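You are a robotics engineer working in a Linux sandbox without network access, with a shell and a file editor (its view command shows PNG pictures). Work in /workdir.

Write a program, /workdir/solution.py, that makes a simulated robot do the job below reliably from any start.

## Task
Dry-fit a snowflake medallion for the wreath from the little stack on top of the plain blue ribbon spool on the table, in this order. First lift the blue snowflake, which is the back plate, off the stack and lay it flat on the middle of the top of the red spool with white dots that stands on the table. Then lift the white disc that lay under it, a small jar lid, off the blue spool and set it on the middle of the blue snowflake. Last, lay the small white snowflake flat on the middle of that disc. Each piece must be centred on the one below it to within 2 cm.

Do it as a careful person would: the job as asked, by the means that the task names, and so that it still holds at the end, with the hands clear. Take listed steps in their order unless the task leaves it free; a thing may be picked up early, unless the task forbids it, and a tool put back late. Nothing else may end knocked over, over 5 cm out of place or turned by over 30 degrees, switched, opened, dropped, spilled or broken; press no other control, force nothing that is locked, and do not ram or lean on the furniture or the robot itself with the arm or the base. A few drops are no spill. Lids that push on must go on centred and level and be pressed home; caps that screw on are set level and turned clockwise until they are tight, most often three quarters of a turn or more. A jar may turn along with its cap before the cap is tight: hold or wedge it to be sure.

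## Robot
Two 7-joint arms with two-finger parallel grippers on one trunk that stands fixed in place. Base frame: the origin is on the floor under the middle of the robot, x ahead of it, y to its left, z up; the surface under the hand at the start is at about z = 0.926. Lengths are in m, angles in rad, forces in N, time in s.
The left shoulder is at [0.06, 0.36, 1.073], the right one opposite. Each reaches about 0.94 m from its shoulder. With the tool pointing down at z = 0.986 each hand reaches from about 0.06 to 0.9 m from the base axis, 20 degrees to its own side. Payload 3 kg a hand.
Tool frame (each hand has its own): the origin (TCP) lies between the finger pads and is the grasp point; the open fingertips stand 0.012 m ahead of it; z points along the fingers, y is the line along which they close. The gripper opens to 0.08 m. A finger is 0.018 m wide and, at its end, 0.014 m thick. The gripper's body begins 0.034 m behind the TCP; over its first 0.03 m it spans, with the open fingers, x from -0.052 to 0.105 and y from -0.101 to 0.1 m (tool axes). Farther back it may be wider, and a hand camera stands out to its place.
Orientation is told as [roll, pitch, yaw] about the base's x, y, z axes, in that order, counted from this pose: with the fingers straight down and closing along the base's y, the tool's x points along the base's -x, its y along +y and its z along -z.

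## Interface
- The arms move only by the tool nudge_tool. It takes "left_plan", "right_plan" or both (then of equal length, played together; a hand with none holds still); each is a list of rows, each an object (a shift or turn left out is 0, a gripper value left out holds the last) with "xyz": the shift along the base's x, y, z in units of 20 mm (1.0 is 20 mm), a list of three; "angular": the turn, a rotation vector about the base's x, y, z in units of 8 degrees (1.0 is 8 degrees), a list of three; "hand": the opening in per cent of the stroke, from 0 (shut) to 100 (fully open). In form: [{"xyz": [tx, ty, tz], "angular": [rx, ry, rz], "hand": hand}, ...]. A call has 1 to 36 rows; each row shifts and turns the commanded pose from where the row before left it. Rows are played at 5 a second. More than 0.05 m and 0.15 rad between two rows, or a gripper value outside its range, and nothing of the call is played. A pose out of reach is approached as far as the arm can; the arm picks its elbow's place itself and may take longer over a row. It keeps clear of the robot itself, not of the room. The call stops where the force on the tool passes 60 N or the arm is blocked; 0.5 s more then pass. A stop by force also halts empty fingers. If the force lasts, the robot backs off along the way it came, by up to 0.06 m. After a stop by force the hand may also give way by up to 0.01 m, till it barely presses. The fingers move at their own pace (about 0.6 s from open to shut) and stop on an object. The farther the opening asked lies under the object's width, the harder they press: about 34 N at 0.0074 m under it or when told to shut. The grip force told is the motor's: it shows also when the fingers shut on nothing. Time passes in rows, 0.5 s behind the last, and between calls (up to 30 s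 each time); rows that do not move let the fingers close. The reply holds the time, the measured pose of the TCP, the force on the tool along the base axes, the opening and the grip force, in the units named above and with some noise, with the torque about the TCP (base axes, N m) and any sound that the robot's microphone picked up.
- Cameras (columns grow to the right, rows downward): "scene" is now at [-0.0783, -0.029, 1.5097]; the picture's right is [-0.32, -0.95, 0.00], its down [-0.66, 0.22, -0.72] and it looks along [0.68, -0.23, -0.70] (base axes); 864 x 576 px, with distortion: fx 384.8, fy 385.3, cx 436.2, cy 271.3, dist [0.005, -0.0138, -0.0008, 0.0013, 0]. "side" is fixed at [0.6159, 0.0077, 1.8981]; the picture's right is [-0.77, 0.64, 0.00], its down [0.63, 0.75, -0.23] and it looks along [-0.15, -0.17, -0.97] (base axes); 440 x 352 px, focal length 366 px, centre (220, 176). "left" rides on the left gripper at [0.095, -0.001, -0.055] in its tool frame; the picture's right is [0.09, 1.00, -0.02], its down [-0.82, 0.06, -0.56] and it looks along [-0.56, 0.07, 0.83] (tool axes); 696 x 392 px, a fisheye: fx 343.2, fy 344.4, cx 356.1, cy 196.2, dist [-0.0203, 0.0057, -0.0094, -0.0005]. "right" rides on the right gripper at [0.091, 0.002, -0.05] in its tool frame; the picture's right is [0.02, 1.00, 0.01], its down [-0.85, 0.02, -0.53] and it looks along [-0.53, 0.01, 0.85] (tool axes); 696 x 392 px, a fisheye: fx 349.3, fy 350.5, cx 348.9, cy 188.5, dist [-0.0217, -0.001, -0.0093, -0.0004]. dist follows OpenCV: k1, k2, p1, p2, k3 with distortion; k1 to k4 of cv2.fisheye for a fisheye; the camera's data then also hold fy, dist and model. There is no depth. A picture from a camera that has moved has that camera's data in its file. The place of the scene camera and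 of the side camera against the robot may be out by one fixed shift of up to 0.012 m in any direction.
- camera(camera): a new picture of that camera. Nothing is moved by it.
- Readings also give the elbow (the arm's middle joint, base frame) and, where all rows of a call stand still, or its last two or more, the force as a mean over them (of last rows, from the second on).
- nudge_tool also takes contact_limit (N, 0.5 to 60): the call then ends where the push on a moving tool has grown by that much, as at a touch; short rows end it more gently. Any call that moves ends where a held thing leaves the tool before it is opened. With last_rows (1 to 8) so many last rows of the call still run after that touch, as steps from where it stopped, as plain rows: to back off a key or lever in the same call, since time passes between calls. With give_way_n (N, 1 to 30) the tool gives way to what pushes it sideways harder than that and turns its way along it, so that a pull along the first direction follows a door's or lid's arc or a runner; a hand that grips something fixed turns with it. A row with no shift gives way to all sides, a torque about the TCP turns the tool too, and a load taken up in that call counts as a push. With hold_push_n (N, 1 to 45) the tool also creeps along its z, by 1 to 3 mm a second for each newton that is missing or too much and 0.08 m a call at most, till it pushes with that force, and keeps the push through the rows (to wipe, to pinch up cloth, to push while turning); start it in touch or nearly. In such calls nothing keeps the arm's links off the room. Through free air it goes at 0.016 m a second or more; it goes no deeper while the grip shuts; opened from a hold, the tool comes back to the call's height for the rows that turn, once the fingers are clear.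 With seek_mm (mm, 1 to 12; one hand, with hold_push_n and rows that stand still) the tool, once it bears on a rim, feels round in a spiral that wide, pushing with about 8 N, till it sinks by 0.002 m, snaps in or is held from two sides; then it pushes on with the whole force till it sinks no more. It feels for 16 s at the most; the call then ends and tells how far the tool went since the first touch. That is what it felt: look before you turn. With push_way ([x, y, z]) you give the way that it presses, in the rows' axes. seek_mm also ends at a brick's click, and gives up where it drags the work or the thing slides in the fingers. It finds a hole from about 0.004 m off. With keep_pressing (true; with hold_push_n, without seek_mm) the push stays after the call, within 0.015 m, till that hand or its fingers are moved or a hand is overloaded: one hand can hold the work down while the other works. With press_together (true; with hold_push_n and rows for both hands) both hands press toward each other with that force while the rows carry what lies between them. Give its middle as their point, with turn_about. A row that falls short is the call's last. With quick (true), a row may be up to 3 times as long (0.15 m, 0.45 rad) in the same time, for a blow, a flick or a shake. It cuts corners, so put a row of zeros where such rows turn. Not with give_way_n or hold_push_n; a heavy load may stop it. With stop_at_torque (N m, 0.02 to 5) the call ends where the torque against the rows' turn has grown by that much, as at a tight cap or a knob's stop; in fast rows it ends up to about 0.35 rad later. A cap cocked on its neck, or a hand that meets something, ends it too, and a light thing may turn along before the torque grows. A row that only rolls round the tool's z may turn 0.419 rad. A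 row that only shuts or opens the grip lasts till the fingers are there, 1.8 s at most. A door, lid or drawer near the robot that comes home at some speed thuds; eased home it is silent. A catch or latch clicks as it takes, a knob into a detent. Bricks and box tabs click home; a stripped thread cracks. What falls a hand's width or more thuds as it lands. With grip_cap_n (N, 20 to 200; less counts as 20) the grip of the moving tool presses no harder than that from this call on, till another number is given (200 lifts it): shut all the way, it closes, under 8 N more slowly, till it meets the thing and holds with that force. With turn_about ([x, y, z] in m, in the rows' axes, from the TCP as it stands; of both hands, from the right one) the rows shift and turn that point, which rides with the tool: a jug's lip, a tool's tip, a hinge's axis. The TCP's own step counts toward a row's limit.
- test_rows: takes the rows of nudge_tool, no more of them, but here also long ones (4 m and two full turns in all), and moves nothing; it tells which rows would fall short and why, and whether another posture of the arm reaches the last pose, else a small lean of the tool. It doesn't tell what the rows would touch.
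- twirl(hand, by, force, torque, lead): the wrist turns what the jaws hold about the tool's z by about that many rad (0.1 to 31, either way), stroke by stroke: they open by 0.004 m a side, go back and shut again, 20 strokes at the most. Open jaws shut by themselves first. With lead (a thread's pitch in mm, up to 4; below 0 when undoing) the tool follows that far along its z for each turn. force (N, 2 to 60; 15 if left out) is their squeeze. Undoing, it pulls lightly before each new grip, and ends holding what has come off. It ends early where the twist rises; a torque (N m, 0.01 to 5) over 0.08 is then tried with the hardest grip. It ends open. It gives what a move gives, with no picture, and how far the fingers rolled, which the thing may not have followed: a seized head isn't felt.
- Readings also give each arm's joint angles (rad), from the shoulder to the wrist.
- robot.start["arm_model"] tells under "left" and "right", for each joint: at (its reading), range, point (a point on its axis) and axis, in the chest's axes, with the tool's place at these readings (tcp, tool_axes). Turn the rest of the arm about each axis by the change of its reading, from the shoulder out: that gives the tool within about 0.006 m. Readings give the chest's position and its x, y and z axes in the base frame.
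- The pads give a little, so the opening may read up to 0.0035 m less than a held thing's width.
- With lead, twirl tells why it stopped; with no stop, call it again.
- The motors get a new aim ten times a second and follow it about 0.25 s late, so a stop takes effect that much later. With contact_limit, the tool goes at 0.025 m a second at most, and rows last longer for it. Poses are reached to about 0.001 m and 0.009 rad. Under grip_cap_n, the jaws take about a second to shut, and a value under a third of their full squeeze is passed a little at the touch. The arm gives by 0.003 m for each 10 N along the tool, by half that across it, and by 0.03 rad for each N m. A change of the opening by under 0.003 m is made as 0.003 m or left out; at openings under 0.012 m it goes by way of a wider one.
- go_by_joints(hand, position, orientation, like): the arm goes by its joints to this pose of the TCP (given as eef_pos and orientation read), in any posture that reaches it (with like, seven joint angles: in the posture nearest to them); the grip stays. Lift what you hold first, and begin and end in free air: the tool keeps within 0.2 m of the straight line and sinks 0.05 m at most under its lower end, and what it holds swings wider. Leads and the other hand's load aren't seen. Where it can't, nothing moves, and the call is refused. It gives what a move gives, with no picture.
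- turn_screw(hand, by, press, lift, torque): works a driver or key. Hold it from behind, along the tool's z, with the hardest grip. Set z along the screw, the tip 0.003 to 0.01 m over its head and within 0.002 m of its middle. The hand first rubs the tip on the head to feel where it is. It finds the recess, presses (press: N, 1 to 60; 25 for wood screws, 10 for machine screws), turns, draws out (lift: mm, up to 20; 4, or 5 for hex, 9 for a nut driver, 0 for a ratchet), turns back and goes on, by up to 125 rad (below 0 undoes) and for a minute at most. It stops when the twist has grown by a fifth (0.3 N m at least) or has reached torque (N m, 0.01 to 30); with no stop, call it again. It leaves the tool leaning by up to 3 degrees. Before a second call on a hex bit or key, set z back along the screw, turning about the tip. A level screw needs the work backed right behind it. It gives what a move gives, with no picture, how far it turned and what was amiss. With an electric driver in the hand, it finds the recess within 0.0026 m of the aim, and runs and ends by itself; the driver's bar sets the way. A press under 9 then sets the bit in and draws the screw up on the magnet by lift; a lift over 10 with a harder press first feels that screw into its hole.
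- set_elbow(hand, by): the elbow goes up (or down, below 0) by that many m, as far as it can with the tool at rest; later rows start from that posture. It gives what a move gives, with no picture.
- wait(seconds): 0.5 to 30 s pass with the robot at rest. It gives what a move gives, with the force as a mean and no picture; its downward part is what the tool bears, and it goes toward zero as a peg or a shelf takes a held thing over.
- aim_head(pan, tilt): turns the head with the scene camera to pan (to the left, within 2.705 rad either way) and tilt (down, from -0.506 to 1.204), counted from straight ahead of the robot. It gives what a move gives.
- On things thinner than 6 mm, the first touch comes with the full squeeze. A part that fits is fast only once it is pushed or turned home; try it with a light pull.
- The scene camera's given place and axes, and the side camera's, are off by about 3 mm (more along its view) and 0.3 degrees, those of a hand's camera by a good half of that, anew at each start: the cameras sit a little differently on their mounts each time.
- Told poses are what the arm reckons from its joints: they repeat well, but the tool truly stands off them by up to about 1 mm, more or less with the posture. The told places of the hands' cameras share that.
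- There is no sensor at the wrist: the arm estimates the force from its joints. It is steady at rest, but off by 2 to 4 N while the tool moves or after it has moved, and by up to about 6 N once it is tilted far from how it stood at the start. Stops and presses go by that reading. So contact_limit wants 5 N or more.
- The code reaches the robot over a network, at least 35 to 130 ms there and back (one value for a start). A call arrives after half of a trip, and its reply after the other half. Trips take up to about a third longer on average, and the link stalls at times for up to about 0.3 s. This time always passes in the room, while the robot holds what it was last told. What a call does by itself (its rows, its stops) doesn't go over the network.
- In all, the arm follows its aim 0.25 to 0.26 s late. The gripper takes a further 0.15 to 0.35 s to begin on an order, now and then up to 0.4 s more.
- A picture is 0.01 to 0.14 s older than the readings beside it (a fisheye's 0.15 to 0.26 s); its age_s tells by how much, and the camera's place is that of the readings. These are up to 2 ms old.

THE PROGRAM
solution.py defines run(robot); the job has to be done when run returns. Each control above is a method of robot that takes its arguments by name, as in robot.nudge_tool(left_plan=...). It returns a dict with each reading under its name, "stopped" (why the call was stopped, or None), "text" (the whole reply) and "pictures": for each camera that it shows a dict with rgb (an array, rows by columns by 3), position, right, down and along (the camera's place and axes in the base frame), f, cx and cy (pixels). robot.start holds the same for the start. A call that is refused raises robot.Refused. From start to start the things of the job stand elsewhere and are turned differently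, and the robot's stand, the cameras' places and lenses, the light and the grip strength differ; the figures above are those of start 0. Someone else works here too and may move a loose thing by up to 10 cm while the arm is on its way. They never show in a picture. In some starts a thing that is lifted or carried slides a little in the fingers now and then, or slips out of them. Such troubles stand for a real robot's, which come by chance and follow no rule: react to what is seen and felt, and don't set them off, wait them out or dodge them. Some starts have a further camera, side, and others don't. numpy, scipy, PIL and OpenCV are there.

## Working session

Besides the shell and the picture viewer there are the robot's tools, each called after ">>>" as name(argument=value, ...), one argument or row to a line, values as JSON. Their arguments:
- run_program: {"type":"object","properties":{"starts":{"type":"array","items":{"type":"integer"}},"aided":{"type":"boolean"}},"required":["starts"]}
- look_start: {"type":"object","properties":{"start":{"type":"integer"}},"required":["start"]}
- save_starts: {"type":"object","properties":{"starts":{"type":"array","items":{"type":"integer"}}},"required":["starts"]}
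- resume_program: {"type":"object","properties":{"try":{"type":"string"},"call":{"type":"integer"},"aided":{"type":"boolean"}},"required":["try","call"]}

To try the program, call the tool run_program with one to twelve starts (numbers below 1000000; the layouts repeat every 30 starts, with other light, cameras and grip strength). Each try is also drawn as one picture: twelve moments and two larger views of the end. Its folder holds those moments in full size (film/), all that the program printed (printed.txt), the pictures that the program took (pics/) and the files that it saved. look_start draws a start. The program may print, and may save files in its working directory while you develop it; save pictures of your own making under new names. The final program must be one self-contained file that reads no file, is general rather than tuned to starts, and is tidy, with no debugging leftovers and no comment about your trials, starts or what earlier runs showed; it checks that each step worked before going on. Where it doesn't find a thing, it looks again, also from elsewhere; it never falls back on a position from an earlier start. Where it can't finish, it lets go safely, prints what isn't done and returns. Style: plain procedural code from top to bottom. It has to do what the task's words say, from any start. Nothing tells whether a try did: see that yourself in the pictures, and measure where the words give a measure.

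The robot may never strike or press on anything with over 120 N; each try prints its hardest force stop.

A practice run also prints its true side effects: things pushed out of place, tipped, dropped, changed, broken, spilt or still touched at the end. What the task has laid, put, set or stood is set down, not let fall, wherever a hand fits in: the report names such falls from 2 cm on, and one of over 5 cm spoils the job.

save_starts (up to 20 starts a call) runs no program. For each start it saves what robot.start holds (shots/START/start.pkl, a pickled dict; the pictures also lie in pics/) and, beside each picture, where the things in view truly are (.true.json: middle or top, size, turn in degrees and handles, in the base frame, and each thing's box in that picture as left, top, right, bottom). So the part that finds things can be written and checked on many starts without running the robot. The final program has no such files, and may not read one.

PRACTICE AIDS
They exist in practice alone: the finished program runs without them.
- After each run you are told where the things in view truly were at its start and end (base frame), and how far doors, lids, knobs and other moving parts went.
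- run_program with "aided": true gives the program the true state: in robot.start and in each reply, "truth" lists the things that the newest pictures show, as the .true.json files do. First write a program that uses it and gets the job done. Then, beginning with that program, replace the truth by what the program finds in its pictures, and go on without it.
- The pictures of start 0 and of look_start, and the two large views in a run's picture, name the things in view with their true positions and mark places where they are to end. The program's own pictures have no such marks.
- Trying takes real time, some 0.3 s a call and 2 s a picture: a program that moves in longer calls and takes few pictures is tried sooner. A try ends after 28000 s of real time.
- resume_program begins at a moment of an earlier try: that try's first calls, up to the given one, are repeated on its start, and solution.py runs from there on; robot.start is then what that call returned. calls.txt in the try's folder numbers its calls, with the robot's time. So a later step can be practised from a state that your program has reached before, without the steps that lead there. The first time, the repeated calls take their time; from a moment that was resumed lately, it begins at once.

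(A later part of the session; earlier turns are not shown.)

>>> run_program(
  starts=[1,2,3,5,9,10,11,12,13,17,20,24],
  aided=true,
)

```text
start 1: the program ran to its end; ended at 173 s after 96 calls; force stops 0; side effects: none; picture: runs/011_start1/film.png
truly, at the start (base frame, m): blue snowflake ornament middle [0.648, 0.163, 1.036], turned -86.0 degrees; spare dotted ribbon spool middle [0.768, -0.022, 0.983], turned 119.0 degrees; white jar lid middle [0.648, 0.163, 1.028], turned -86.0 degrees; white snowflake ornament middle [0.427, 0.086, 0.946], turned -128.0 degrees; spare plain ribbon spool middle [0.648, 0.163, 0.983], turned -86.0 degrees; cutting mat middle [0.875, 0.285, 0.945], turned -86.0 degrees; wire clip jaw middle [0.741, 0.576, 0.957], turned to -0.0 degrees (shut 0.0, open 30.0); red hat mesh square middle [0.738, -0.36, 0.972], its own corners [[0.593, -0.328, 1.011], [0.603, -0.414, 1.027], [0.882, -0.387, 1.029], [0.871, -0.294, 1.012]], 55% lying open; wire clip middle [0.749, 0.579, 0.958], turned -98.0 degrees; wire clip middle [0.739, 0.6, 0.952], turned 77.0 degrees; wire clip jaw middle [0.748, 0.602, 0.952], turned to -0.0 degrees (shut 0.0, open 30.0); zip tie middle [0.908, 0.186, 0.975]; left mouse button middle [0.688, 0.654, 0.972], slid to -0.0 (shut 0.0, open 0.001); wire clip middle [0.783, 0.61, 0.952], turned 71.0 degrees; wire clip middle [0.761, 0.622, 0.952], turned 80.0 degrees; scroll wheel middle [0.68, 0.667, 0.968], turned to 0.0 degrees (shut 0.0, open 360.0)
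truly, at the end (base frame, m): blue snowflake ornament middle [0.766, -0.025, 1.023], turned -96.0 degrees; spare dotted ribbon spool middle [0.768, -0.022, 0.983], turned 119.0 degrees; white jar lid middle [0.768, -0.024, 1.032], turned -96.0 degrees; white snowflake ornament middle [0.769, -0.023, 1.041], turned -148.0 degrees
truly, parts that move: wire clip jaw turns from 0 (shut) to 30 (open) degrees: -0 at the start, -0 to -0 on the way, -0 at the end; wire clip jaw turns from 0 (shut) to 30 (open) degrees: -0 at the start, -0 to -0 on the way, -0 at the end; left mouse button slides from 0 (shut) to 1 (open) mm: -0 at the start, -0 to -0 on the way, -0 at the end; scroll wheel turns from 0 (shut) to 360 (open) degrees: 0 at the start, 0 to 0 on the way, 0 at the end
The medallion is stacked.

start 2: the program ran to its end; ended at 155 s after 94 calls; force stops 0; side effects: none; picture: runs/011_start2/film.png
truly, at the start (base frame, m): blue snowflake ornament middle [0.69, 0.026, 1.064], turned -96.0 degrees; spare dotted ribbon spool middle [0.642, -0.23, 1.01], turned 52.0 degrees; white jar lid middle [0.69, 0.026, 1.055], turned -96.0 degrees; white snowflake ornament middle [0.4, -0.281, 0.972], turned -20.0 degrees; white mesh roll middle [0.472, -0.458, 1.114], turned -139.0 degrees; red hat mesh square middle [0.691, -0.497, 0.998], its own corners [[0.556, -0.442, 1.036], [0.552, -0.528, 1.052], [0.827, -0.547, 1.055], [0.831, -0.455, 1.037]], 55% lying open; spare plain ribbon spool middle [0.69, 0.026, 1.01], turned -96.0 degrees; mesh square middle [0.715, -0.684, 0.998], its own corners [[0.576, -0.639, 1.036], [0.578, -0.725, 1.052], [0.854, -0.725, 1.055], [0.852, -0.633, 1.037]], 54% lying open
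truly, at the end (base frame, m): blue snowflake ornament middle [0.641, -0.229, 1.051], turned -96.0 degrees; spare dotted ribbon spool middle [0.642, -0.23, 1.01], turned 52.0 degrees; white jar lid middle [0.642, -0.228, 1.06], turned -96.0 degrees; white snowflake ornament middle [0.641, -0.224, 1.069], turned -10.0 degrees; white mesh roll middle [0.472, -0.458, 1.114], turned -139.0 degrees
The medallion is stacked.

start 3: the program ran to its end; ended at 173 s after 102 calls; force stops 0; side effects: none; picture: runs/011_start3/film.png
truly, at the start (base frame, m): blue snowflake ornament middle [0.692, -0.093, 0.821], turned -94.0 degrees; spare dotted ribbon spool middle [0.776, -0.16, 0.843], turned 173.0 degrees; white jar lid middle [0.699, -0.062, 0.816], turned -96.0 degrees; white snowflake ornament middle [0.512, -0.191, 0.81], turned -99.0 degrees; red mesh roll middle [0.424, -0.407, 0.935], turned -48.0 degrees; glue bottle middle [0.569, 0.029, 0.891], turned -110.0 degrees; spare plain ribbon spool middle [0.707, 0.008, 0.843], turned -96.0 degrees; red hat mesh square middle [0.703, -0.463, 0.834], its own corners [[0.581, -0.413, 0.868], [0.577, -0.489, 0.883], [0.825, -0.509, 0.885], [0.829, -0.427, 0.869]], 54% lying open; wire clip middle [0.859, 0.356, 0.822], turned -110.0 degrees; wire clip jaw middle [0.852, 0.356, 0.818], turned to -0.0 degrees (shut 0.0, open 30.0); left mouse button middle [0.82, 0.43, 0.833], slid to -0.0 (shut 0.0, open 0.001); wire clip middle [0.855, 0.376, 0.816], turned 66.0 degrees; wire clip jaw middle [0.864, 0.376, 0.816], turned to -0.0 degrees (shut 0.0, open 30.0); scroll wheel middle [0.815, 0.443, 0.83], turned to 0.0 degrees (shut 0.0, open 360.0); right mouse button middle [0.82, 0.456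, 0.833], slid to -0.0 (shut 0.0, open 0.001); cutting mat middle [0.925, 0.079, 0.809], turned -96.0 degrees
truly, at the end (base frame, m): blue snowflake ornament middle [0.773, -0.163, 0.877], turned -84.0 degrees; spare dotted ribbon spool middle [0.776, -0.16, 0.843], turned 173.0 degrees; white jar lid middle [0.773, -0.16, 0.884], turned -96.0 degrees; white snowflake ornament middle [0.771, -0.161, 0.892], turned -99.0 degrees; red mesh roll middle [0.424, -0.407, 0.935], turned -48.0 degrees
truly, parts that move: wire clip jaw turns from 0 (shut) to 30 (open) degrees: -0 at the start, -0 to -0 on the way, -0 at the end; left mouse button slides from 0 (shut) to 1 (open) mm: -0 at the start, -0 to -0 on the way, -0 at the end; wire clip jaw turns from 0 (shut) to 30 (open) degrees: -0 at the start, -0 to -0 on the way, -0 at the end; scroll wheel turns from 0 (shut) to 360 (open) degrees: 0 at the start, 0 to 0 on the way, 0 at the end; right mouse button slides from 0 (shut) to 1 (open) mm: -0 at the start, -0 to -0 on the way, -0 at the end
The medallion is stacked.

start 5: the program ran to its end; ended at 268 s after 142 calls; force stops 0; side effects: none; picture: runs/011_start5/film.png
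truly, at the start (base frame, m): blue snowflake ornament middle [0.694, 0.117, 0.968], turned -89.0 degrees; spare dotted ribbon spool middle [0.676, -0.128, 0.918], turned -97.0 degrees; white jar lid middle [0.694, 0.117, 0.96], turned -89.0 degrees; white snowflake ornament middle [0.538, -0.244, 0.883], turned 133.0 degrees; spare plain ribbon spool middle [0.694, 0.117, 0.918], turned -89.0 degrees; glue bottle middle [0.55, -0.378, 0.972], turned 105.0 degrees; red hat mesh square middle [0.756, -0.392, 0.909], its own corners [[0.618, -0.355, 0.946], [0.624, -0.438, 0.962], [0.895, -0.425, 0.964], [0.888, -0.335, 0.947]], 54% lying open
truly, at the end (base frame, m): blue snowflake ornament middle [0.673, -0.121, 0.955], turned -90.0 degrees; spare dotted ribbon spool middle [0.677, -0.128, 0.918], turned -97.0 degrees; white jar lid middle [0.671, -0.123, 0.964], turned -102.0 degrees; white snowflake ornament middle [0.668, -0.12, 0.972], turned 132.0 degrees; glue bottle middle [0.55, -0.378, 0.972], turned 105.0 degrees
Trying again: the lid is no longer where it was measured
The medallion is stacked.

start 9: the program ran to its end; ended at 252 s after 139 calls; force stops 0; side effects: none; picture: runs/011_start9/film.png
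truly, at the start (base frame, m): blue snowflake ornament middle [0.694, 0.135, 0.918], turned -90.0 degrees; spare dotted ribbon spool middle [0.761, -0.029, 0.871], turned 3.0 degrees; white jar lid middle [0.694, 0.135, 0.91], turned -90.0 degrees; white snowflake ornament middle [0.535, -0.127, 0.838], turned -144.0 degrees; glue bottle middle [0.522, 0.274, 0.921], turned -91.0 degrees; spare plain ribbon spool middle [0.694, 0.135, 0.871], turned -90.0 degrees; funnel middle [0.508, -0.335, 0.897], turned 54.0 degrees; wire clip jaw middle [0.801, 0.506, 0.846], turned to -0.0 degrees (shut 0.0, open 30.0); red hat mesh square middle [0.746, -0.344, 0.862], its own corners [[0.616, -0.307, 0.897], [0.621, -0.385, 0.912], [0.875, -0.376, 0.914], [0.87, -0.292, 0.898]], 54% lying open; wire clip middle [0.808, 0.508, 0.85], turned -103.0 degrees; left mouse button middle [0.758, 0.578, 0.86], slid to -0.0 (shut 0.0, open 0.001); wire clip middle [0.801, 0.527, 0.843], turned 73.0 degrees; scroll wheel middle [0.752, 0.591, 0.858], turned to 0.0 degrees (shut 0.0, open 360.0); wire clip jaw middle [0.81, 0.528, 0.843], turned to -0.0 degrees (shut 0.0, open 30.0); right mouse button middle [0.755, 0.604, 0.86], slid to -0.0 (shut 0.0, open 0.001); cutting mat middle [0.907, 0.234, 0.837], turned -90.0 degrees
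truly, at the end (base frame, m): blue snowflake ornament middle [0.761, -0.023, 0.906], turned -87.0 degrees; spare dotted ribbon spool middle [0.761, -0.029, 0.871], turned 3.0 degrees; white jar lid middle [0.759, -0.025, 0.914], turned -100.0 degrees; white snowflake ornament middle [0.758, -0.023, 0.921], turned -176.0 degrees; funnel middle [0.508, -0.335, 0.897], turned 54.0 degrees
truly, parts that move: wire clip jaw turns from 0 (shut) to 30 (open) degrees: -0 at the start, -0 to -0 on the way, -0 at the end; left mouse button slides from 0 (shut) to 1 (open) mm: -0 at the start, -0 to -0 on the way, -0 at the end; scroll wheel turns from 0 (shut) to 360 (open) degrees: 0 at the start, 0 to 0 on the way, 0 at the end; wire clip jaw turns from 0 (shut) to 30 (open) degrees: -0 at the start, -0 to -0 on the way, -0 at the end; right mouse button slides from 0 (shut) to 1 (open) mm: -0 at the start, -0 to -0 on the way, -0 at the end
Trying again: the lid is no longer where it was measured
Trying again: the right hand was stopped on its way: stopped in row 8 (right hand): the held thing left the tool; the commanded pose is now the measured one
While setting it aside: the white snowflake slipped out of the fingers
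The medallion is stacked.

start 10: the program ran to its end; ended at 169 s after 102 calls; force stops 0; side effects: none; picture: runs/011_start10/film.png
truly, at the start (base frame, m): blue snowflake ornament middle [0.631, -0.098, 0.809], turned -96.0 degrees; spare dotted ribbon spool middle [0.635, -0.277, 0.831], turned -143.0 degrees; white jar lid middle [0.632, -0.06, 0.805], turned -94.0 degrees; white snowflake ornament middle [0.347, -0.065, 0.799], turned -174.0 degrees; spare plain ribbon spool middle [0.637, 0.01, 0.831], turned -94.0 degrees; red hat mesh square middle [0.655, -0.455, 0.823], its own corners [[0.533, -0.411, 0.857], [0.532, -0.487, 0.871], [0.777, -0.495, 0.873], [0.778, -0.414, 0.857]], 54% lying open; wire clip jaw middle [0.764, 0.36, 0.807], turned to -0.0 degrees (shut 0.0, open 30.0); wire clip middle [0.771, 0.361, 0.811], turned -108.0 degrees; left mouse button middle [0.727, 0.431, 0.821], slid to -0.0 (shut 0.0, open 0.001); wire clip middle [0.766, 0.38, 0.804], turned 69.0 degrees; wire clip jaw middle [0.774, 0.381, 0.804], turned to -0.0 degrees (shut 0.0, open 30.0); scroll wheel middle [0.721, 0.444, 0.818], turned to 0.0 degrees (shut 0.0, open 360.0); right mouse button middle [0.726, 0.458, 0.821], slid to -0.0 (shut 0.0, open 0.001); cutting mat middle [0.849, 0.09, 0.798], turned -94.0 degrees; wire clip middle [0.788, 0.396, 0.804], turned 72.0 degrees; wire clip jaw middle [0.797, 0.397, 0.804], turned to -0.0 degrees (shut 0.0, open 30.0)
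truly, at the end (base frame, m): blue snowflake ornament middle [0.632, -0.278, 0.865], turned -96.0 degrees; spare dotted ribbon spool middle [0.635, -0.277, 0.831], turned -143.0 degrees; white jar lid middle [0.632, -0.278, 0.872], turned -84.0 degrees; white snowflake ornament middle [0.632, -0.279, 0.88], turned -173.0 degrees
truly, parts that move: wire clip jaw turns from 0 (shut) to 30 (open) degrees: -0 at the start, -0 to -0 on the way, -0 at the end; left mouse button slides from 0 (shut) to 1 (open) mm: -0 at the start, -0 to -0 on the way, -0 at the end; wire clip jaw turns from 0 (shut) to 30 (open) degrees: -0 at the start, -0 to -0 on the way, -0 at the end; scroll wheel turns from 0 (shut) to 360 (open) degrees: 0 at the start, 0 to 0 on the way, 0 at the end; right mouse button slides from 0 (shut) to 1 (open) mm: -0 at the start, -0 to -0 on the way, -0 at the end; wire clip jaw turns from 0 (shut) to 30 (open) degrees: -0 at the start, -0 to -0 on the way, -0 at the end
The medallion is stacked.

start 11: the program ran to its end; ended at 206 s after 112 calls; force stops 0; side effects: none; picture: runs/011_start11/film.png
truly, at the start (base frame, m): blue snowflake ornament middle [0.648, 0.106, 0.838], turned -74.0 degrees; spare dotted ribbon spool middle [0.638, -0.02, 0.857], turned -101.0 degrees; white jar lid middle [0.654, 0.114, 0.83], turned -84.0 degrees; white snowflake ornament middle [0.545, -0.107, 0.825], turned 26.0 degrees; red hat mesh square middle [0.741, -0.281, 0.849], its own corners [[0.611, -0.257, 0.883], [0.622, -0.333, 0.898], [0.871, -0.301, 0.9], [0.859, -0.219, 0.884]], 54% lying open; spare plain ribbon spool middle [0.647, 0.185, 0.857], turned -84.0 degrees; mesh square middle [0.796, -0.444, 0.849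], its own corners [[0.664, -0.429, 0.883], [0.681, -0.504, 0.898], [0.927, -0.455, 0.9], [0.909, -0.374, 0.884]], 54% lying open
truly, at the end (base frame, m): blue snowflake ornament middle [0.638, -0.021, 0.892], turned -74.0 degrees; spare dotted ribbon spool middle [0.638, -0.02, 0.857], turned -101.0 degrees; white jar lid middle [0.638, -0.021, 0.899], turned -84.0 degrees; white snowflake ornament middle [0.637, -0.021, 0.907], turned 10.0 degrees
Trying again: the fingers didn't close on the white snowflake
The medallion is stacked.

start 12: the program ran to its end; ended at 176 s after 100 calls; force stops 0; side effects: none; picture: runs/011_start12/film.png
truly, at the start (base frame, m): blue snowflake ornament middle [0.691, 0.088, 0.823], turned -89.0 degrees; spare dotted ribbon spool middle [0.671, 0.012, 0.841], turned -16.0 degrees; white jar lid middle [0.689, 0.099, 0.815], turned -85.0 degrees; white snowflake ornament middle [0.426, -0.125, 0.809], turned 126.0 degrees; glue bottle middle [0.534, 0.204, 0.89], turned -32.0 degrees; funnel middle [0.549, -0.304, 0.865], turned -28.0 degrees; spare plain ribbon spool middle [0.683, 0.169, 0.841], turned -85.0 degrees; red hat mesh square middle [0.768, -0.288, 0.833], its own corners [[0.641, -0.262, 0.867], [0.651, -0.336, 0.881], [0.895, -0.31, 0.883], [0.884, -0.229, 0.868]], 54% lying open; wire clip jaw middle [0.758, 0.534, 0.817], turned to -0.0 degrees (shut 0.0, open 30.0); wire clip middle [0.765, 0.536, 0.821], turned -100.0 degrees; left mouse button middle [0.713, 0.6, 0.831], slid to -0.0 (shut 0.0, open 0.001); wire clip middle [0.758, 0.554, 0.815], turned 77.0 degrees; wire clip jaw middle [0.766, 0.556, 0.815], turned to -0.0 degrees (shut 0.0, open 30.0); scroll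 wheel middle [0.706, 0.612, 0.829], turned to 0.0 degrees (shut 0.0, open 360.0); cutting mat middle [0.881, 0.279, 0.809], turned -85.0 degrees; right mouse button middle [0.708, 0.625, 0.831], slid to -0.0 (shut 0.0, open 0.001)
truly, at the end (base frame, m): blue snowflake ornament middle [0.67, 0.009, 0.875], turned -84.0 degrees; spare dotted ribbon spool middle [0.669, 0.012, 0.841], turned -16.0 degrees; white jar lid middle [0.668, 0.009, 0.883], turned -83.0 degrees; white snowflake ornament middle [0.667, 0.007, 0.89], turned 126.0 degrees; funnel middle [0.549, -0.304, 0.865], turned -28.0 degrees
truly, parts that move: wire clip jaw turns from 0 (shut) to 30 (open) degrees: -0 at the start, -0 to -0 on the way, -0 at the end; left mouse button slides from 0 (shut) to 1 (open) mm: -0 at the start, -0 to -0 on the way, -0 at the end; wire clip jaw turns from 0 (shut) to 30 (open) degrees: -0 at the start, -0 to -0 on the way, -0 at the end; scroll wheel turns from 0 (shut) to 360 (open) degrees: 0 at the start, 0 to 0 on the way, 0 at the end; right mouse button slides from 0 (shut) to 1 (open) mm: -0 at the start, -0 to -0 on the way, -0 at the end
The medallion is stacked.

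start 13: the program ran to its end; ended at 187 s after 109 calls; force stops 0; side effects: none; picture: runs/011_start13/film.png
truly, at the start (base frame, m): blue snowflake ornament middle [0.7, 0.145, 0.918], turned -90.0 degrees; spare dotted ribbon spool middle [0.788, -0.11, 0.871], turned 54.0 degrees; white jar lid middle [0.7, 0.145, 0.91], turned -90.0 degrees; white snowflake ornament middle [0.55, -0.059, 0.839], turned 174.0 degrees; white mesh roll middle [0.556, 0.201, 0.968], turned -159.0 degrees; spare plain ribbon spool middle [0.7, 0.145, 0.871], turned -90.0 degrees; red hat mesh square middle [0.749, -0.331, 0.863], its own corners [[0.621, -0.294, 0.897], [0.625, -0.371, 0.912], [0.877, -0.364, 0.914], [0.873, -0.281, 0.898]], 54% lying open
truly, at the end (base frame, m): blue snowflake ornament middle [0.791, -0.108, 0.906], turned 165.0 degrees; spare dotted ribbon spool middle [0.788, -0.11, 0.871], turned 54.0 degrees; white jar lid middle [0.79, -0.105, 0.914], turned 133.0 degrees; white snowflake ornament middle [0.787, -0.11, 0.921], turned 175.0 degrees
The medallion is stacked.

start 17: the program ran to its end; ended at 152 s after 94 calls; force stops 0; side effects: none; picture: runs/011_start17/film.png
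truly, at the start (base frame, m): blue snowflake ornament middle [0.688, 0.087, 0.919], turned -95.0 degrees; spare dotted ribbon spool middle [0.677, -0.084, 0.872], turned -112.0 degrees; white jar lid middle [0.688, 0.087, 0.912], turned -95.0 degrees; white snowflake ornament middle [0.497, -0.093, 0.839], turned 64.0 degrees; white mesh roll middle [0.543, 0.202, 0.964], turned 143.0 degrees; spare plain ribbon spool middle [0.688, 0.087, 0.872], turned -95.0 degrees; red hat mesh square middle [0.695, -0.388, 0.863], its own corners [[0.571, -0.34, 0.897], [0.568, -0.417, 0.912], [0.819, -0.432, 0.914], [0.822, -0.349, 0.898]], 54% lying open; wire clip middle [0.835, 0.442, 0.851], turned -109.0 degrees; wire clip jaw middle [0.828, 0.441, 0.847], turned to -0.0 degrees (shut 0.0, open 30.0); cutting mat middle [0.907, 0.164, 0.838], turned -95.0 degrees; wire clip middle [0.83, 0.461, 0.844], turned 68.0 degrees; wire clip jaw middle [0.838, 0.462, 0.844], turned to -0.0 degrees (shut 0.0, open 30.0); zip tie middle [0.922, 0.071, 0.865]; left mouse button middle [0.792, 0.516, 0.862], slid to -0.0 (shut 0.0, open 0.001); mesh petal middle [0.904, -0.111, 0.862], its own corners [[0.913, -0.036, 0.858], [0.887, -0.181, 0.867], [0.896, -0.183, 0.872], [0.919, -0.037, 0.858]], 61% lying open; scroll wheel middle [0.787, 0.529, 0.859], turned to 0.0 degrees (shut 0.0, open 360.0)
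truly, at the end (base frame, m): blue snowflake ornament middle [0.675, -0.085, 0.908], turned -95.0 degrees; spare dotted ribbon spool middle [0.677, -0.084, 0.872], turned -112.0 degrees; white jar lid middle [0.681, -0.088, 0.916], turned -96.0 degrees; white snowflake ornament middle [0.68, -0.087, 0.923], turned 64.0 degrees; white mesh roll middle [0.543, 0.202, 0.964], turned 143.0 degrees
truly, parts that move: wire clip jaw turns from 0 (shut) to 30 (open) degrees: -0 at the start, -0 to -0 on the way, -0 at the end; wire clip jaw turns from 0 (shut) to 30 (open) degrees: -0 at the start, -0 to -0 on the way, -0 at the end; left mouse button slides from 0 (shut) to 1 (open) mm: -0 at the start, -0 to -0 on the way, -0 at the end; scroll wheel turns from 0 (shut) to 360 (open) degrees: 0 at the start, 0 to 0 on the way, 0 at the end
The medallion is stacked.

start 20: the program ran to its end; ended at 446 s after 231 calls; force stops 0; side effects: none; picture: runs/011_start20/film.png
truly, at the start (base frame, m): blue snowflake ornament middle [0.722, 0.052, 0.833], turned -93.0 degrees; spare dotted ribbon spool middle [0.725, -0.04, 0.852], turned -62.0 degrees; white jar lid middle [0.721, 0.061, 0.825], turned -90.0 degrees; white snowflake ornament middle [0.483, 0.146, 0.819], turned 90.0 degrees; white mesh roll middle [0.551, 0.3, 0.949], turned -31.0 degrees; spare plain ribbon spool middle [0.721, 0.132, 0.852], turned -90.0 degrees; red hat mesh square middle [0.767, -0.336, 0.843], its own corners [[0.641, -0.299, 0.877], [0.645, -0.375, 0.892], [0.893, -0.369, 0.894], [0.889, -0.286, 0.878]], 54% lying open
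truly, at the end (base frame, m): blue snowflake ornament middle [0.727, -0.041, 0.886], turned -93.0 degrees; spare dotted ribbon spool middle [0.728, -0.041, 0.852], turned -62.0 degrees; white jar lid middle [0.723, -0.034, 0.893], turned -86.0 degrees; white snowflake ornament middle [0.724, -0.033, 0.901], turned -17.0 degrees; white mesh roll middle [0.551, 0.3, 0.949], turned -31.0 degrees
Trying again: the right hand was stopped on its way: stopped in row 7 (right hand): the held thing left the tool; the commanded pose is now the measured one
While setting it aside: the white snowflake slipped out of the fingers
Trying again: there is nothing under the white snowflake where its seat should be
While setting it aside: the right hand was stopped on its way: stopped in row 8 (right hand): the held thing left the tool; the commanded pose is now the measured one
Trying again: there is nothing under the white snowflake where its seat should be
While setting it aside: the white snowflake slipped out of the fingers
Trying again: the fingers didn't close on the white snowflake
Trying again: the fingers didn't close on the white snowflake
The medallion is stacked.

start 24: the program ran to its end; ended at 161 s after 94 calls; force stops 0; side effects: none; picture: runs/011_start24/film.png
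truly, at the start (base frame, m): blue snowflake ornament middle [0.709, 0.081, 0.902], turned -95.0 degrees; spare dotted ribbon spool middle [0.772, -0.216, 0.856], turned -104.0 degrees; white jar lid middle [0.709, 0.081, 0.894], turned -95.0 degrees; white snowflake ornament middle [0.501, -0.026, 0.823], turned 63.0 degrees; red mesh roll middle [0.542, -0.185, 0.939], turned 58.0 degrees; glue bottle middle [0.581, 0.2, 0.905], turned -122.0 degrees; red hat mesh square middle [0.714, -0.398, 0.847], its own corners [[0.589, -0.349, 0.882], [0.586, -0.427, 0.897], [0.838, -0.443, 0.899], [0.842, -0.359, 0.883]], 54% lying open; spare plain ribbon spool middle [0.709, 0.081, 0.856], turned -95.0 degrees; mesh petal middle [0.925, -0.119, 0.846], its own corners [[0.935, -0.043, 0.842], [0.908, -0.189, 0.851], [0.917, -0.191, 0.856], [0.941, -0.045, 0.842]], 61% lying open; mesh square middle [0.737, -0.57, 0.847], its own corners [[0.609, -0.53, 0.882], [0.612, -0.607, 0.897], [0.865, -0.606, 0.899], [0.862, -0.522, 0.883]], 54% lying open; mesh petal middle [0.95, -0.167, 0.849], its own corners [[0.945, -0.107, 0.852], [0.941, -0.241, 0.85], [0.954, -0.241, 0.857], [0.958, -0.107, 0.858]], 62% lying open; wire clip middle [0.858, 0.438, 0.835], turned -109.0 degrees; wire clip jaw middle [0.851, 0.438, 0.831], turned to -0.0 degrees (shut 0.0, open 30.0); mesh petal middle [0.984, -0.215, 0.837], its own corners [[0.967, -0.151, 0.843], [0.99, -0.296, 0.839], [1.003, -0.294, 0.841], [0.98, -0.15, 0.846]], 66% lying open; left mouse button middle [0.816, 0.513, 0.846], slid to -0.0 (shut 0.0, open 0.001)
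truly, at the end (base frame, m): blue snowflake ornament middle [0.772, -0.215, 0.89], turned -15.0 degrees; spare dotted ribbon spool middle [0.772, -0.216, 0.856], turned -104.0 degrees; white jar lid middle [0.771, -0.216, 0.898], turned 167.0 degrees; white snowflake ornament middle [0.77, -0.217, 0.906], turned 64.0 degrees
truly, parts that move: wire clip jaw turns from 0 (shut) to 30 (open) degrees: -0 at the start, -0 to -0 on the way, -0 at the end; left mouse button slides from 0 (shut) to 1 (open) mm: -0 at the start, -0 to -0 on the way, -0 at the end
The medallion is stacked.
```

```bash
cd /workdir && for s in 5 9; do echo == $s; cut -c1-230 runs/011_start$s/log.txt; done
```

```text
== 5
19.6 survey table 0.8854 [('red spool', [0.677, -0.128, 0.955], 0.78), ('blue spool', [0.697, 0.117, 0.955], 0.81)]
30.6 detect#1 red spool right aim [0.677, -0.128, 0.955] ([0.6772, -0.1281, 0.955], 'r', 0.0513, 'sc', 0.8, 2, 'slope', [0.0, 0.0]) ERR [1.2, -0.1, 2.0] -0.2 tilt 0
41.8 detect#2 blue spool left aim [0.697, 0.117, 0.955] ([0.698, 0.1199, 0.9534], 'r', 0.0514, 'sc', 0.87, 2, 'slope', [0.0, 0.0]) ERR [4.0, 2.9, 0.4] -0.1 tilt 0
41.8 detect#3 blue snowflake left aim [0.698, 0.12, 0.953] ([0.6978, 0.1199, 0.9695], 'r', 0.0348, 'sc', 0.75, 2, 'slope', [0.0, 0.0]) ERR [3.8, 2.9, -0.5] -0.2 tilt 0
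41.8 PLAN blue snowflake left [0.697, 0.12, 0.974, -0.505, -0.1] gap/work/strain [0.197, -0.012, 0.0]
   shift#4 flake  [-2.7, -6.3, 0.0]
   lower False z [0.6974, 0.12, 0.9731, -0.505, -0.101] z-expected mm -0.4 F [0.0, -0.1, 2.3] gap [0.197]
   grip 0.0568 40.9 z 0.9731
   shift#5 spool held [-0.4, -3.7, 0.0]
   shift#6 flake held [2.7, -5.4, 0.0]
   lower True z [0.6746, -0.123, 0.967, -0.504, -0.099] z-expected mm -0.9 F [-0.8, 0.4, 0.7] gap [0.127]
79.2 detect#7 blue snowflake left aim [0.677, -0.128, 0.959] ([0.6708, -0.1194, 0.9583], 'r', 0.0342, 'sc', 0.79, 2, 'slope', [0.0, 0.0]) ERR [-3.2, 2.6, 1.3] -0.8 tilt 0
79.2 detect#8 red spool left aim [0.677, -0.128, 0.955] ([0.673, -0.1249, 0.9548], 'r', 0.0508, 'sc', 0.78, 2, 'slope', [0.0, 0.0]) ERR [-3.0, 2.1, 1.8] -0.7 tilt 0
84.5 detect#9 lid left aim [0.698, 0.12, 0.965] ([0.6911, 0.121, 0.9659], 'r', 0.024, 'sc', 0.98, 2, 'slope', [0.0, 0.0]) ERR [-3.9, 3.0, -0.1] -0.5 tilt 0
84.5 PLAN lid left [0.69, 0.121, 0.969, -0.349, -0.1] gap/work/strain [0.208, -0.012, 0.0]
   shift#10 lid  [4.3, -6.4, 0.0]
  !! pick the lid is no longer where it was measured
99.8 detect#11 lid left aim [0.691, 0.121, 0.966] ([0.6983, 0.1188, 0.9655], 'r', 0.0241, 'sc', 0.98, 2, 'slope', [0.0, 0.0]) ERR [3.3, 0.8, -0.5] -0.4 tilt 0
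99.8 PLAN lid left [0.697, 0.119, 0.969, -0.349, -0.1] gap/work/strain [0.201, -0.012, 0.0]
   shift#12 lid  [-2.5, -4.3, 0.0]
   lower False z [0.6972, 0.1195, 0.9693, -0.351, -0.099] z-expected mm 0.4 F [0.3, 0.5, 1.1] gap [0.201]
   grip 0.0481 41.0 z 0.9694
   shift#13 spool held [4.1, -5.8, 0.0]
123.6 detect#14 red spool left aim [0.673, -0.125, 0.955] ([0.6728, -0.1253, 0.9542], 'r', 0.051, 'sc', 0.81, 2, 'slope', [0.0, 0.0]) ERR [-3.2, 1.7, 1.2] -0.5 tilt 0
   shift#15 lid held [-0.9, -4.1, 0.0]
   lower True z [0.6715, -0.1147, 0.9742, -0.346, -0.096] z-expected mm -1.0 F [0.6, 1.6, 0.9] gap [0.134]
147.8 detect#16 lid left aim [0.671, -0.12, 0.971] ([0.6658, -0.104, 0.9701], 'r', 0.024, 'sc', 0.95, 2, 'slope', [0.0, 0.0]) ERR [-4.2, 2.0, 0.1] -0.5 tilt 0
147.8 detect#17 red spool left aim [0.673, -0.125, 0.954] ([0.6729, -0.1253, 0.9553], 'r', 0.0506, 'sc', 0.7, 2, 'slope', [0.0, 0.0]) ERR [-3.1, 1.7, 2.3] -0.9 tilt 0
147.8 PLAN lid left [0.665, -0.103, 0.974, -0.611, -0.1] gap/work/strain [0.147, -0.012, 0.028]
   shift#18 lid  [3.6, -5.6, 0.0]
   lower False z [0.6652, -0.1032, 0.9737, -0.613, -0.103] z-expected mm 0.1 F [-0.9, -0.4, 0.9] gap [0.147]
   grip 0.0479 40.6 z 0.9737
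   shift#19 spool held [2.7, -5.0, 0.0]
   shift#20 lid held [4.6, -6.8, 0.0]
   lower True z [0.6656, -0.1122, 0.9739, -0.613, -0.101] z-expected mm -1.3 F [-0.5, 1.3, 1.7] gap [0.137]
181.5 detect#21 lid left aim [0.671, -0.12, 0.972] ([0.666, -0.1131, 0.9696], 'r', 0.024, 'sc', 0.96, 2, 'slope', [0.0, 0.0]) ERR [-4.0, 1.9, -0.4] -0.5 tilt 0
181.5 detect#22 red spool left aim [0.673, -0.125, 0.955] ([0.673, -0.1254, 0.9541], 'r', 0.0511, 'sc', 0.72, 2, 'slope', [0.0, 0.0]) ERR [-4.0, 2.6, 1.1] -0.4 tilt 0
181.5 PLAN lid left [0.664, -0.113, 0.974, -3.142, 0.2] gap/work/strain [0.13, -0.012, 0.0]
   shift#23 lid  [1.4, 0.6, 0.0]
   lower False z [0.6636, -0.1132, 0.9731, -3.1432, 0.204] z-expected mm -0.6 F [-0.2, 0.4, 2.2] gap [0.13]
   grip 0.0481 40.8 z 0.9731
   shift#24 spool held [1.7, 1.1, 0.0]
   shift#25 lid held [2.4, 2.5, 0.0]
   lower True z [0.6662, -0.1228, 0.9732, -3.3172, 0.204] z-expected mm -0.8 F [0.7, -0.9, -0.3] gap [0.123]
208.9 detect#26 lid left aim [0.671, -0.12, 0.97] ([0.6686, -0.1197, 0.9695], 'r', 0.0239, 'sc', 0.98, 2, 'slope', [0.0, 0.0]) ERR [-2.4, 3.3, -0.5] -0.6 tilt 0
208.9 detect#27 red spool left aim [0.673, -0.125, 0.954] ([0.6741, -0.1242, 0.9545], 'r', 0.0509, 'sc', 0.74, 2, 'slope', [0.0, 0.0]) ERR [-2.9, 3.8, 1.5] -0.6 tilt 0
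   hints white snowflake [[0.539, -0.242, 0.887], [0.873, 0.381, 0.887], [0.836, -0.258, 0.887]]
216.8 detect#28 white snowflake left aim [0.539, -0.242, 0.887] ([0.5365, -0.2393, 0.8852], 'r', 0.0347, 'sc', 0.92, 2, 'slope', [0.0, 0.0]) ERR [-1.5, 4.7, 0.2] -0.3 tilt 0
216.8 PLAN white snowflake right [0.533, -0.235, 0.89, -0.908, 0.0] gap/work/strain [0.02, -0.018, 0.318]
   shift#29 flake  [2.1, -3.5, 0.0]
   lower True z [0.5343, -0.2358, 0.894, -0.91, -0.004] z-expected mm -3.4 F [0.9, 0.3, 1.3] gap [0.02]
   grip 0.0587 40.6 z 0.8952
   shift#30 spool held [3.1, -2.4, 0.0]
   shift#31 flake held [5.5, -3.6, 0.0]
   lower True z [0.6601, -0.1118, 0.9839, -0.911, -0.004] z-expected mm -1.0 F [1.2, 0.6, 0.9] gap [0.148]
261.6 detect#32 white snowflake right aim [0.669, -0.12, 0.975] ([0.6683, -0.1197, 0.974], 'r', 0.0352, 'sc', 0.68, 2, 'slope', [0.0, 0.0]) ERR [0.3, 0.3, -0.0] 0.2 tilt 0
261.6 detect#33 red spool right aim [0.674, -0.124, 0.954] ([0.6775, -0.1274, 0.9537], 'r', 0.0517, 'sc', 0.68, 2, 'slope', [0.0, 0.0]) ERR [0.5, 0.6, 0.7] 0.2 tilt 0
real 311 cpu 26
== 9
18.9 survey table 0.8416 [('red spool', [0.762, -0.031, 0.906], 0.61), ('blue spool', [0.695, 0.134, 0.912], 0.77)]
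30.1 detect#1 red spool right aim [0.762, -0.031, 0.906] ([0.7603, -0.0285, 0.9047], 'r', 0.0483, 'sc', 0.82, 2, 'slope', [0.0, 0.0]) ERR [-0.7, 0.5, 0.7] -0.2 tilt 0
42.2 detect#2 blue spool left aim [0.695, 0.134, 0.912] ([0.6976, 0.1346, 0.9055], 'r', 0.0485, 'sc', 0.88, 2, 'slope', [0.0, 0.0]) ERR [3.6, -0.4, 1.5] 0.0 tilt 0
42.2 detect#3 blue snowflake left aim [0.698, 0.135, 0.905] ([0.6973, 0.1347, 0.9206], 'r', 0.0329, 'sc', 0.72, 2, 'slope', [0.0, 0.0]) ERR [3.3, -0.3, 0.6] -0.1 tilt 0
42.2 PLAN blue snowflake left [0.697, 0.135, 0.925, -0.519, -0.1] gap/work/strain [0.069, -0.012, 0.0]
   shift#4 flake  [-5.8, -3.4, 0.0]
   lower False z [0.6972, 0.1352, 0.9242, -0.517, -0.103] z-expected mm -0.6 F [-0.8, 0.7, 0.7] gap [0.069]
   grip 0.0542 31.5 z 0.9243
   shift#5 spool held [-1.8, -4.9, 0.0]
   shift#6 flake held [-4.3, -1.9, 0.0]
   lower True z [0.7648, -0.0262, 0.918, -0.517, -0.108] z-expected mm 0.4 F [-0.9, 0.2, 0.7] gap [0.122]
78.6 detect#7 blue snowflake left aim [0.76, -0.029, 0.909] ([0.7595, -0.0221, 0.9092], 'r', 0.0326, 'sc', 0.73, 2, 'slope', [0.0, 0.0]) ERR [-2.5, 1.9, 1.2] -0.4 tilt 0
78.6 detect#8 red spool left aim [0.76, -0.029, 0.905] ([0.7585, -0.027, 0.906], 'r', 0.0483, 'sc', 0.67, 2, 'slope', [0.0, 0.0]) ERR [-2.5, 2.0, 2.0] -0.2 tilt 0
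83.7 detect#9 lid left aim [0.697, 0.135, 0.917] ([0.691, 0.1377, 0.915], 'r', 0.0231, 'sc', 0.97, 2, 'slope', [0.0, 0.0]) ERR [-3.0, 1.7, -1.0] 0.1 tilt 0
83.7 PLAN lid left [0.69, 0.138, 0.919, -0.349, -0.1] gap/work/strain [0.065, -0.012, 0.0]
   shift#10 lid  [2.6, -7.2, 0.0]
  !! pick the lid is no longer where it was measured
98.2 detect#11 lid left aim [0.691, 0.138, 0.915] ([0.6895, 0.1347, 0.9157], 'r', 0.023, 'sc', 0.96, 2, 'slope', [0.0, 0.0]) ERR [-4.5, -1.3, -0.3] -0.0 tilt 0
98.2 PLAN lid left [0.689, 0.135, 0.92, -0.349, -0.1] gap/work/strain [0.066, -0.012, 0.0]
   shift#12 lid  [3.9, -3.7, 0.0]
   lower False z [0.6888, 0.1353, 0.9197, -0.351, -0.103] z-expected mm -0.0 F [-0.9, 0.3, 1.3] gap [0.066]
   grip 0.045 30.4 z 0.9198
   shift#13 spool held [0.2, -6.5, 0.0]
   shift#14 lid held [6.6, -6.0, 0.0]
   lower True z [0.7524, -0.0153, 0.9233, -0.344, -0.101] z-expected mm -2.4 F [-1.0, -0.1, 0.6] gap [0.138]
132.2 detect#15 lid left aim [0.759, -0.022, 0.922] ([0.753, -0.0133, 0.9201], 'r', 0.0229, 'sc', 0.91, 2, 'slope', [0.0, 0.0]) ERR [-3.0, 2.7, 0.1] -0.1 tilt 0
132.2 detect#16 red spool left aim [0.759, -0.027, 0.906] ([0.7586, -0.0272, 0.9049], 'r', 0.0486, 'sc', 0.58, 2, 'slope', [0.0, 0.0]) ERR [-2.4, 1.8, 0.9] 0.1 tilt 0
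132.2 PLAN lid left [0.751, -0.013, 0.925, -3.316, 0.2] gap/work/strain [0.145, -0.012, 0.023]
   shift#17 lid  [2.7, 0.8, 0.0]
   lower False z [0.7506, -0.0136, 0.9247, -3.3162, 0.2] z-expected mm -0.1 F [-0.6, 0.0, 0.7] gap [0.145]
   grip 0.0446 30.8 z 0.9246
   shift#18 spool held [3.0, 0.7, 0.0]
   shift#19 lid held [2.8, 2.0, 0.0]
   lower True z [0.7549, -0.0246, 0.9246, -3.4922, 0.199] z-expected mm -0.4 F [-1.4, 0.0, 0.2] gap [0.135]
160.1 detect#20 lid left aim [0.76, -0.022, 0.921] ([0.7579, -0.023, 0.9123], 'r', 0.024, 'sc', 0.89, 2, 'slope', [0.0, 0.0]) ERR [-1.1, 2.0, -7.7] 1.0 tilt 0
160.1 detect#21 red spool left aim [0.759, -0.027, 0.905] ([0.7602, -0.0276, 0.8982], 'r', 0.0503, 'sc', 0.69, 2, 'slope', [0.0, 0.0]) ERR [-0.8, 1.4, -5.8] 1.8 tilt 0
   hints white snowflake [[0.539, -0.129, 0.843], [0.602, -0.102, 0.843], [0.607, 0.093, 0.843]]
167.8 detect#22 white snowflake left aim [0.539, -0.129, 0.843] ([0.5338, -0.1234, 0.8405], 'r', 0.0329, 'sc', 0.88, 2, 'slope', [0.0, 0.0]) ERR [-1.2, 3.6, 0.5] -0.1 tilt 0
167.8 PLAN white snowflake right [0.534, -0.123, 0.846, 0.633, 0.0] gap/work/strain [0.074, -0.019, 0.457]
   shift#23 flake  [1.2, -4.3, 0.0]
   lower True z [0.5345, -0.1237, 0.8488, 0.633, 0.005] z-expected mm -4.8 F [-0.6, -1.2, 1.4] gap [0.074]
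   grip 0.0522 31.0 z 0.8496
  STOP 192.2 stopped in row 8 (right hand): the held thing left the tool; the commanded pose is now the measured one
  !! travel the right hand was stopped on its way: stopped in row 8 (right hand): the held thing left the tool; the commanded pose is now the measured one
  !! place the right hand was stopped on its way: stopped in row 8 (right hand): the held thing left the tool; the commanded pose is now the measured one
  !! travel the white snowflake slipped out of the fingers
  !! put_aside the white snowflake slipped out of the fingers
203.3 detect#24 white snowflake right aim [0.58, -0.0, 0.842] ([0.6453, -0.1002, 0.8406], 'r', 0.0332, 'sc', 0.84, 2, 'slope', [0.0, 0.0]) ERR [-0.7, -1.2, -1.4] 0.2 tilt 0
209.3 detect#25 white snowflake right aim [0.645, -0.1, 0.841] ([0.6448, -0.0991, 0.842], 'r', 0.033, 'sc', 0.87, 2, 'slope', [0.0, 0.0]) ERR [-1.2, -0.1, -0.0] -0.0 tilt 0
209.3 PLAN white snowflake right [0.645, -0.099, 0.847, 0.063, 0.0] gap/work/strain [0.068, -0.018, 0.0]
   shift#26 flake  [0.4, -0.7, 0.0]
   lower True z [0.6447, -0.0987, 0.8507, 0.061, 0.0] z-expected mm -2.9 F [-0.4, 0.6, 0.4] gap [0.068]
   grip 0.0522 31.0 z 0.8518
   shift#27 spool held [5.9, -2.4, 0.0]
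   shift#28 flake held [1.4, -0.5, 0.0]
   lower True z [0.7587, -0.0227, 0.9329, 0.061, -0.001] z-expected mm 4.8 F [0.0, -1.8, 0.6] gap [0.137]
245.1 detect#29 white snowflake right aim [0.758, -0.023, 0.918] ([0.7577, -0.0223, 0.923], 'r', 0.0331, 'sc', 0.72, 2, 'slope', [0.0, 0.0]) ERR [-0.3, 0.7, -0.0] 0.1 tilt 0
245.1 detect#30 red spool right aim [0.76, -0.028, 0.898] ([0.7606, -0.0285, 0.904], 'r', 0.0486, 'sc', 0.57, 2, 'slope', [0.0, 0.0]) ERR [-0.4, 0.5, -0.0] 0.1 tilt 0
real 305 cpu 27
```

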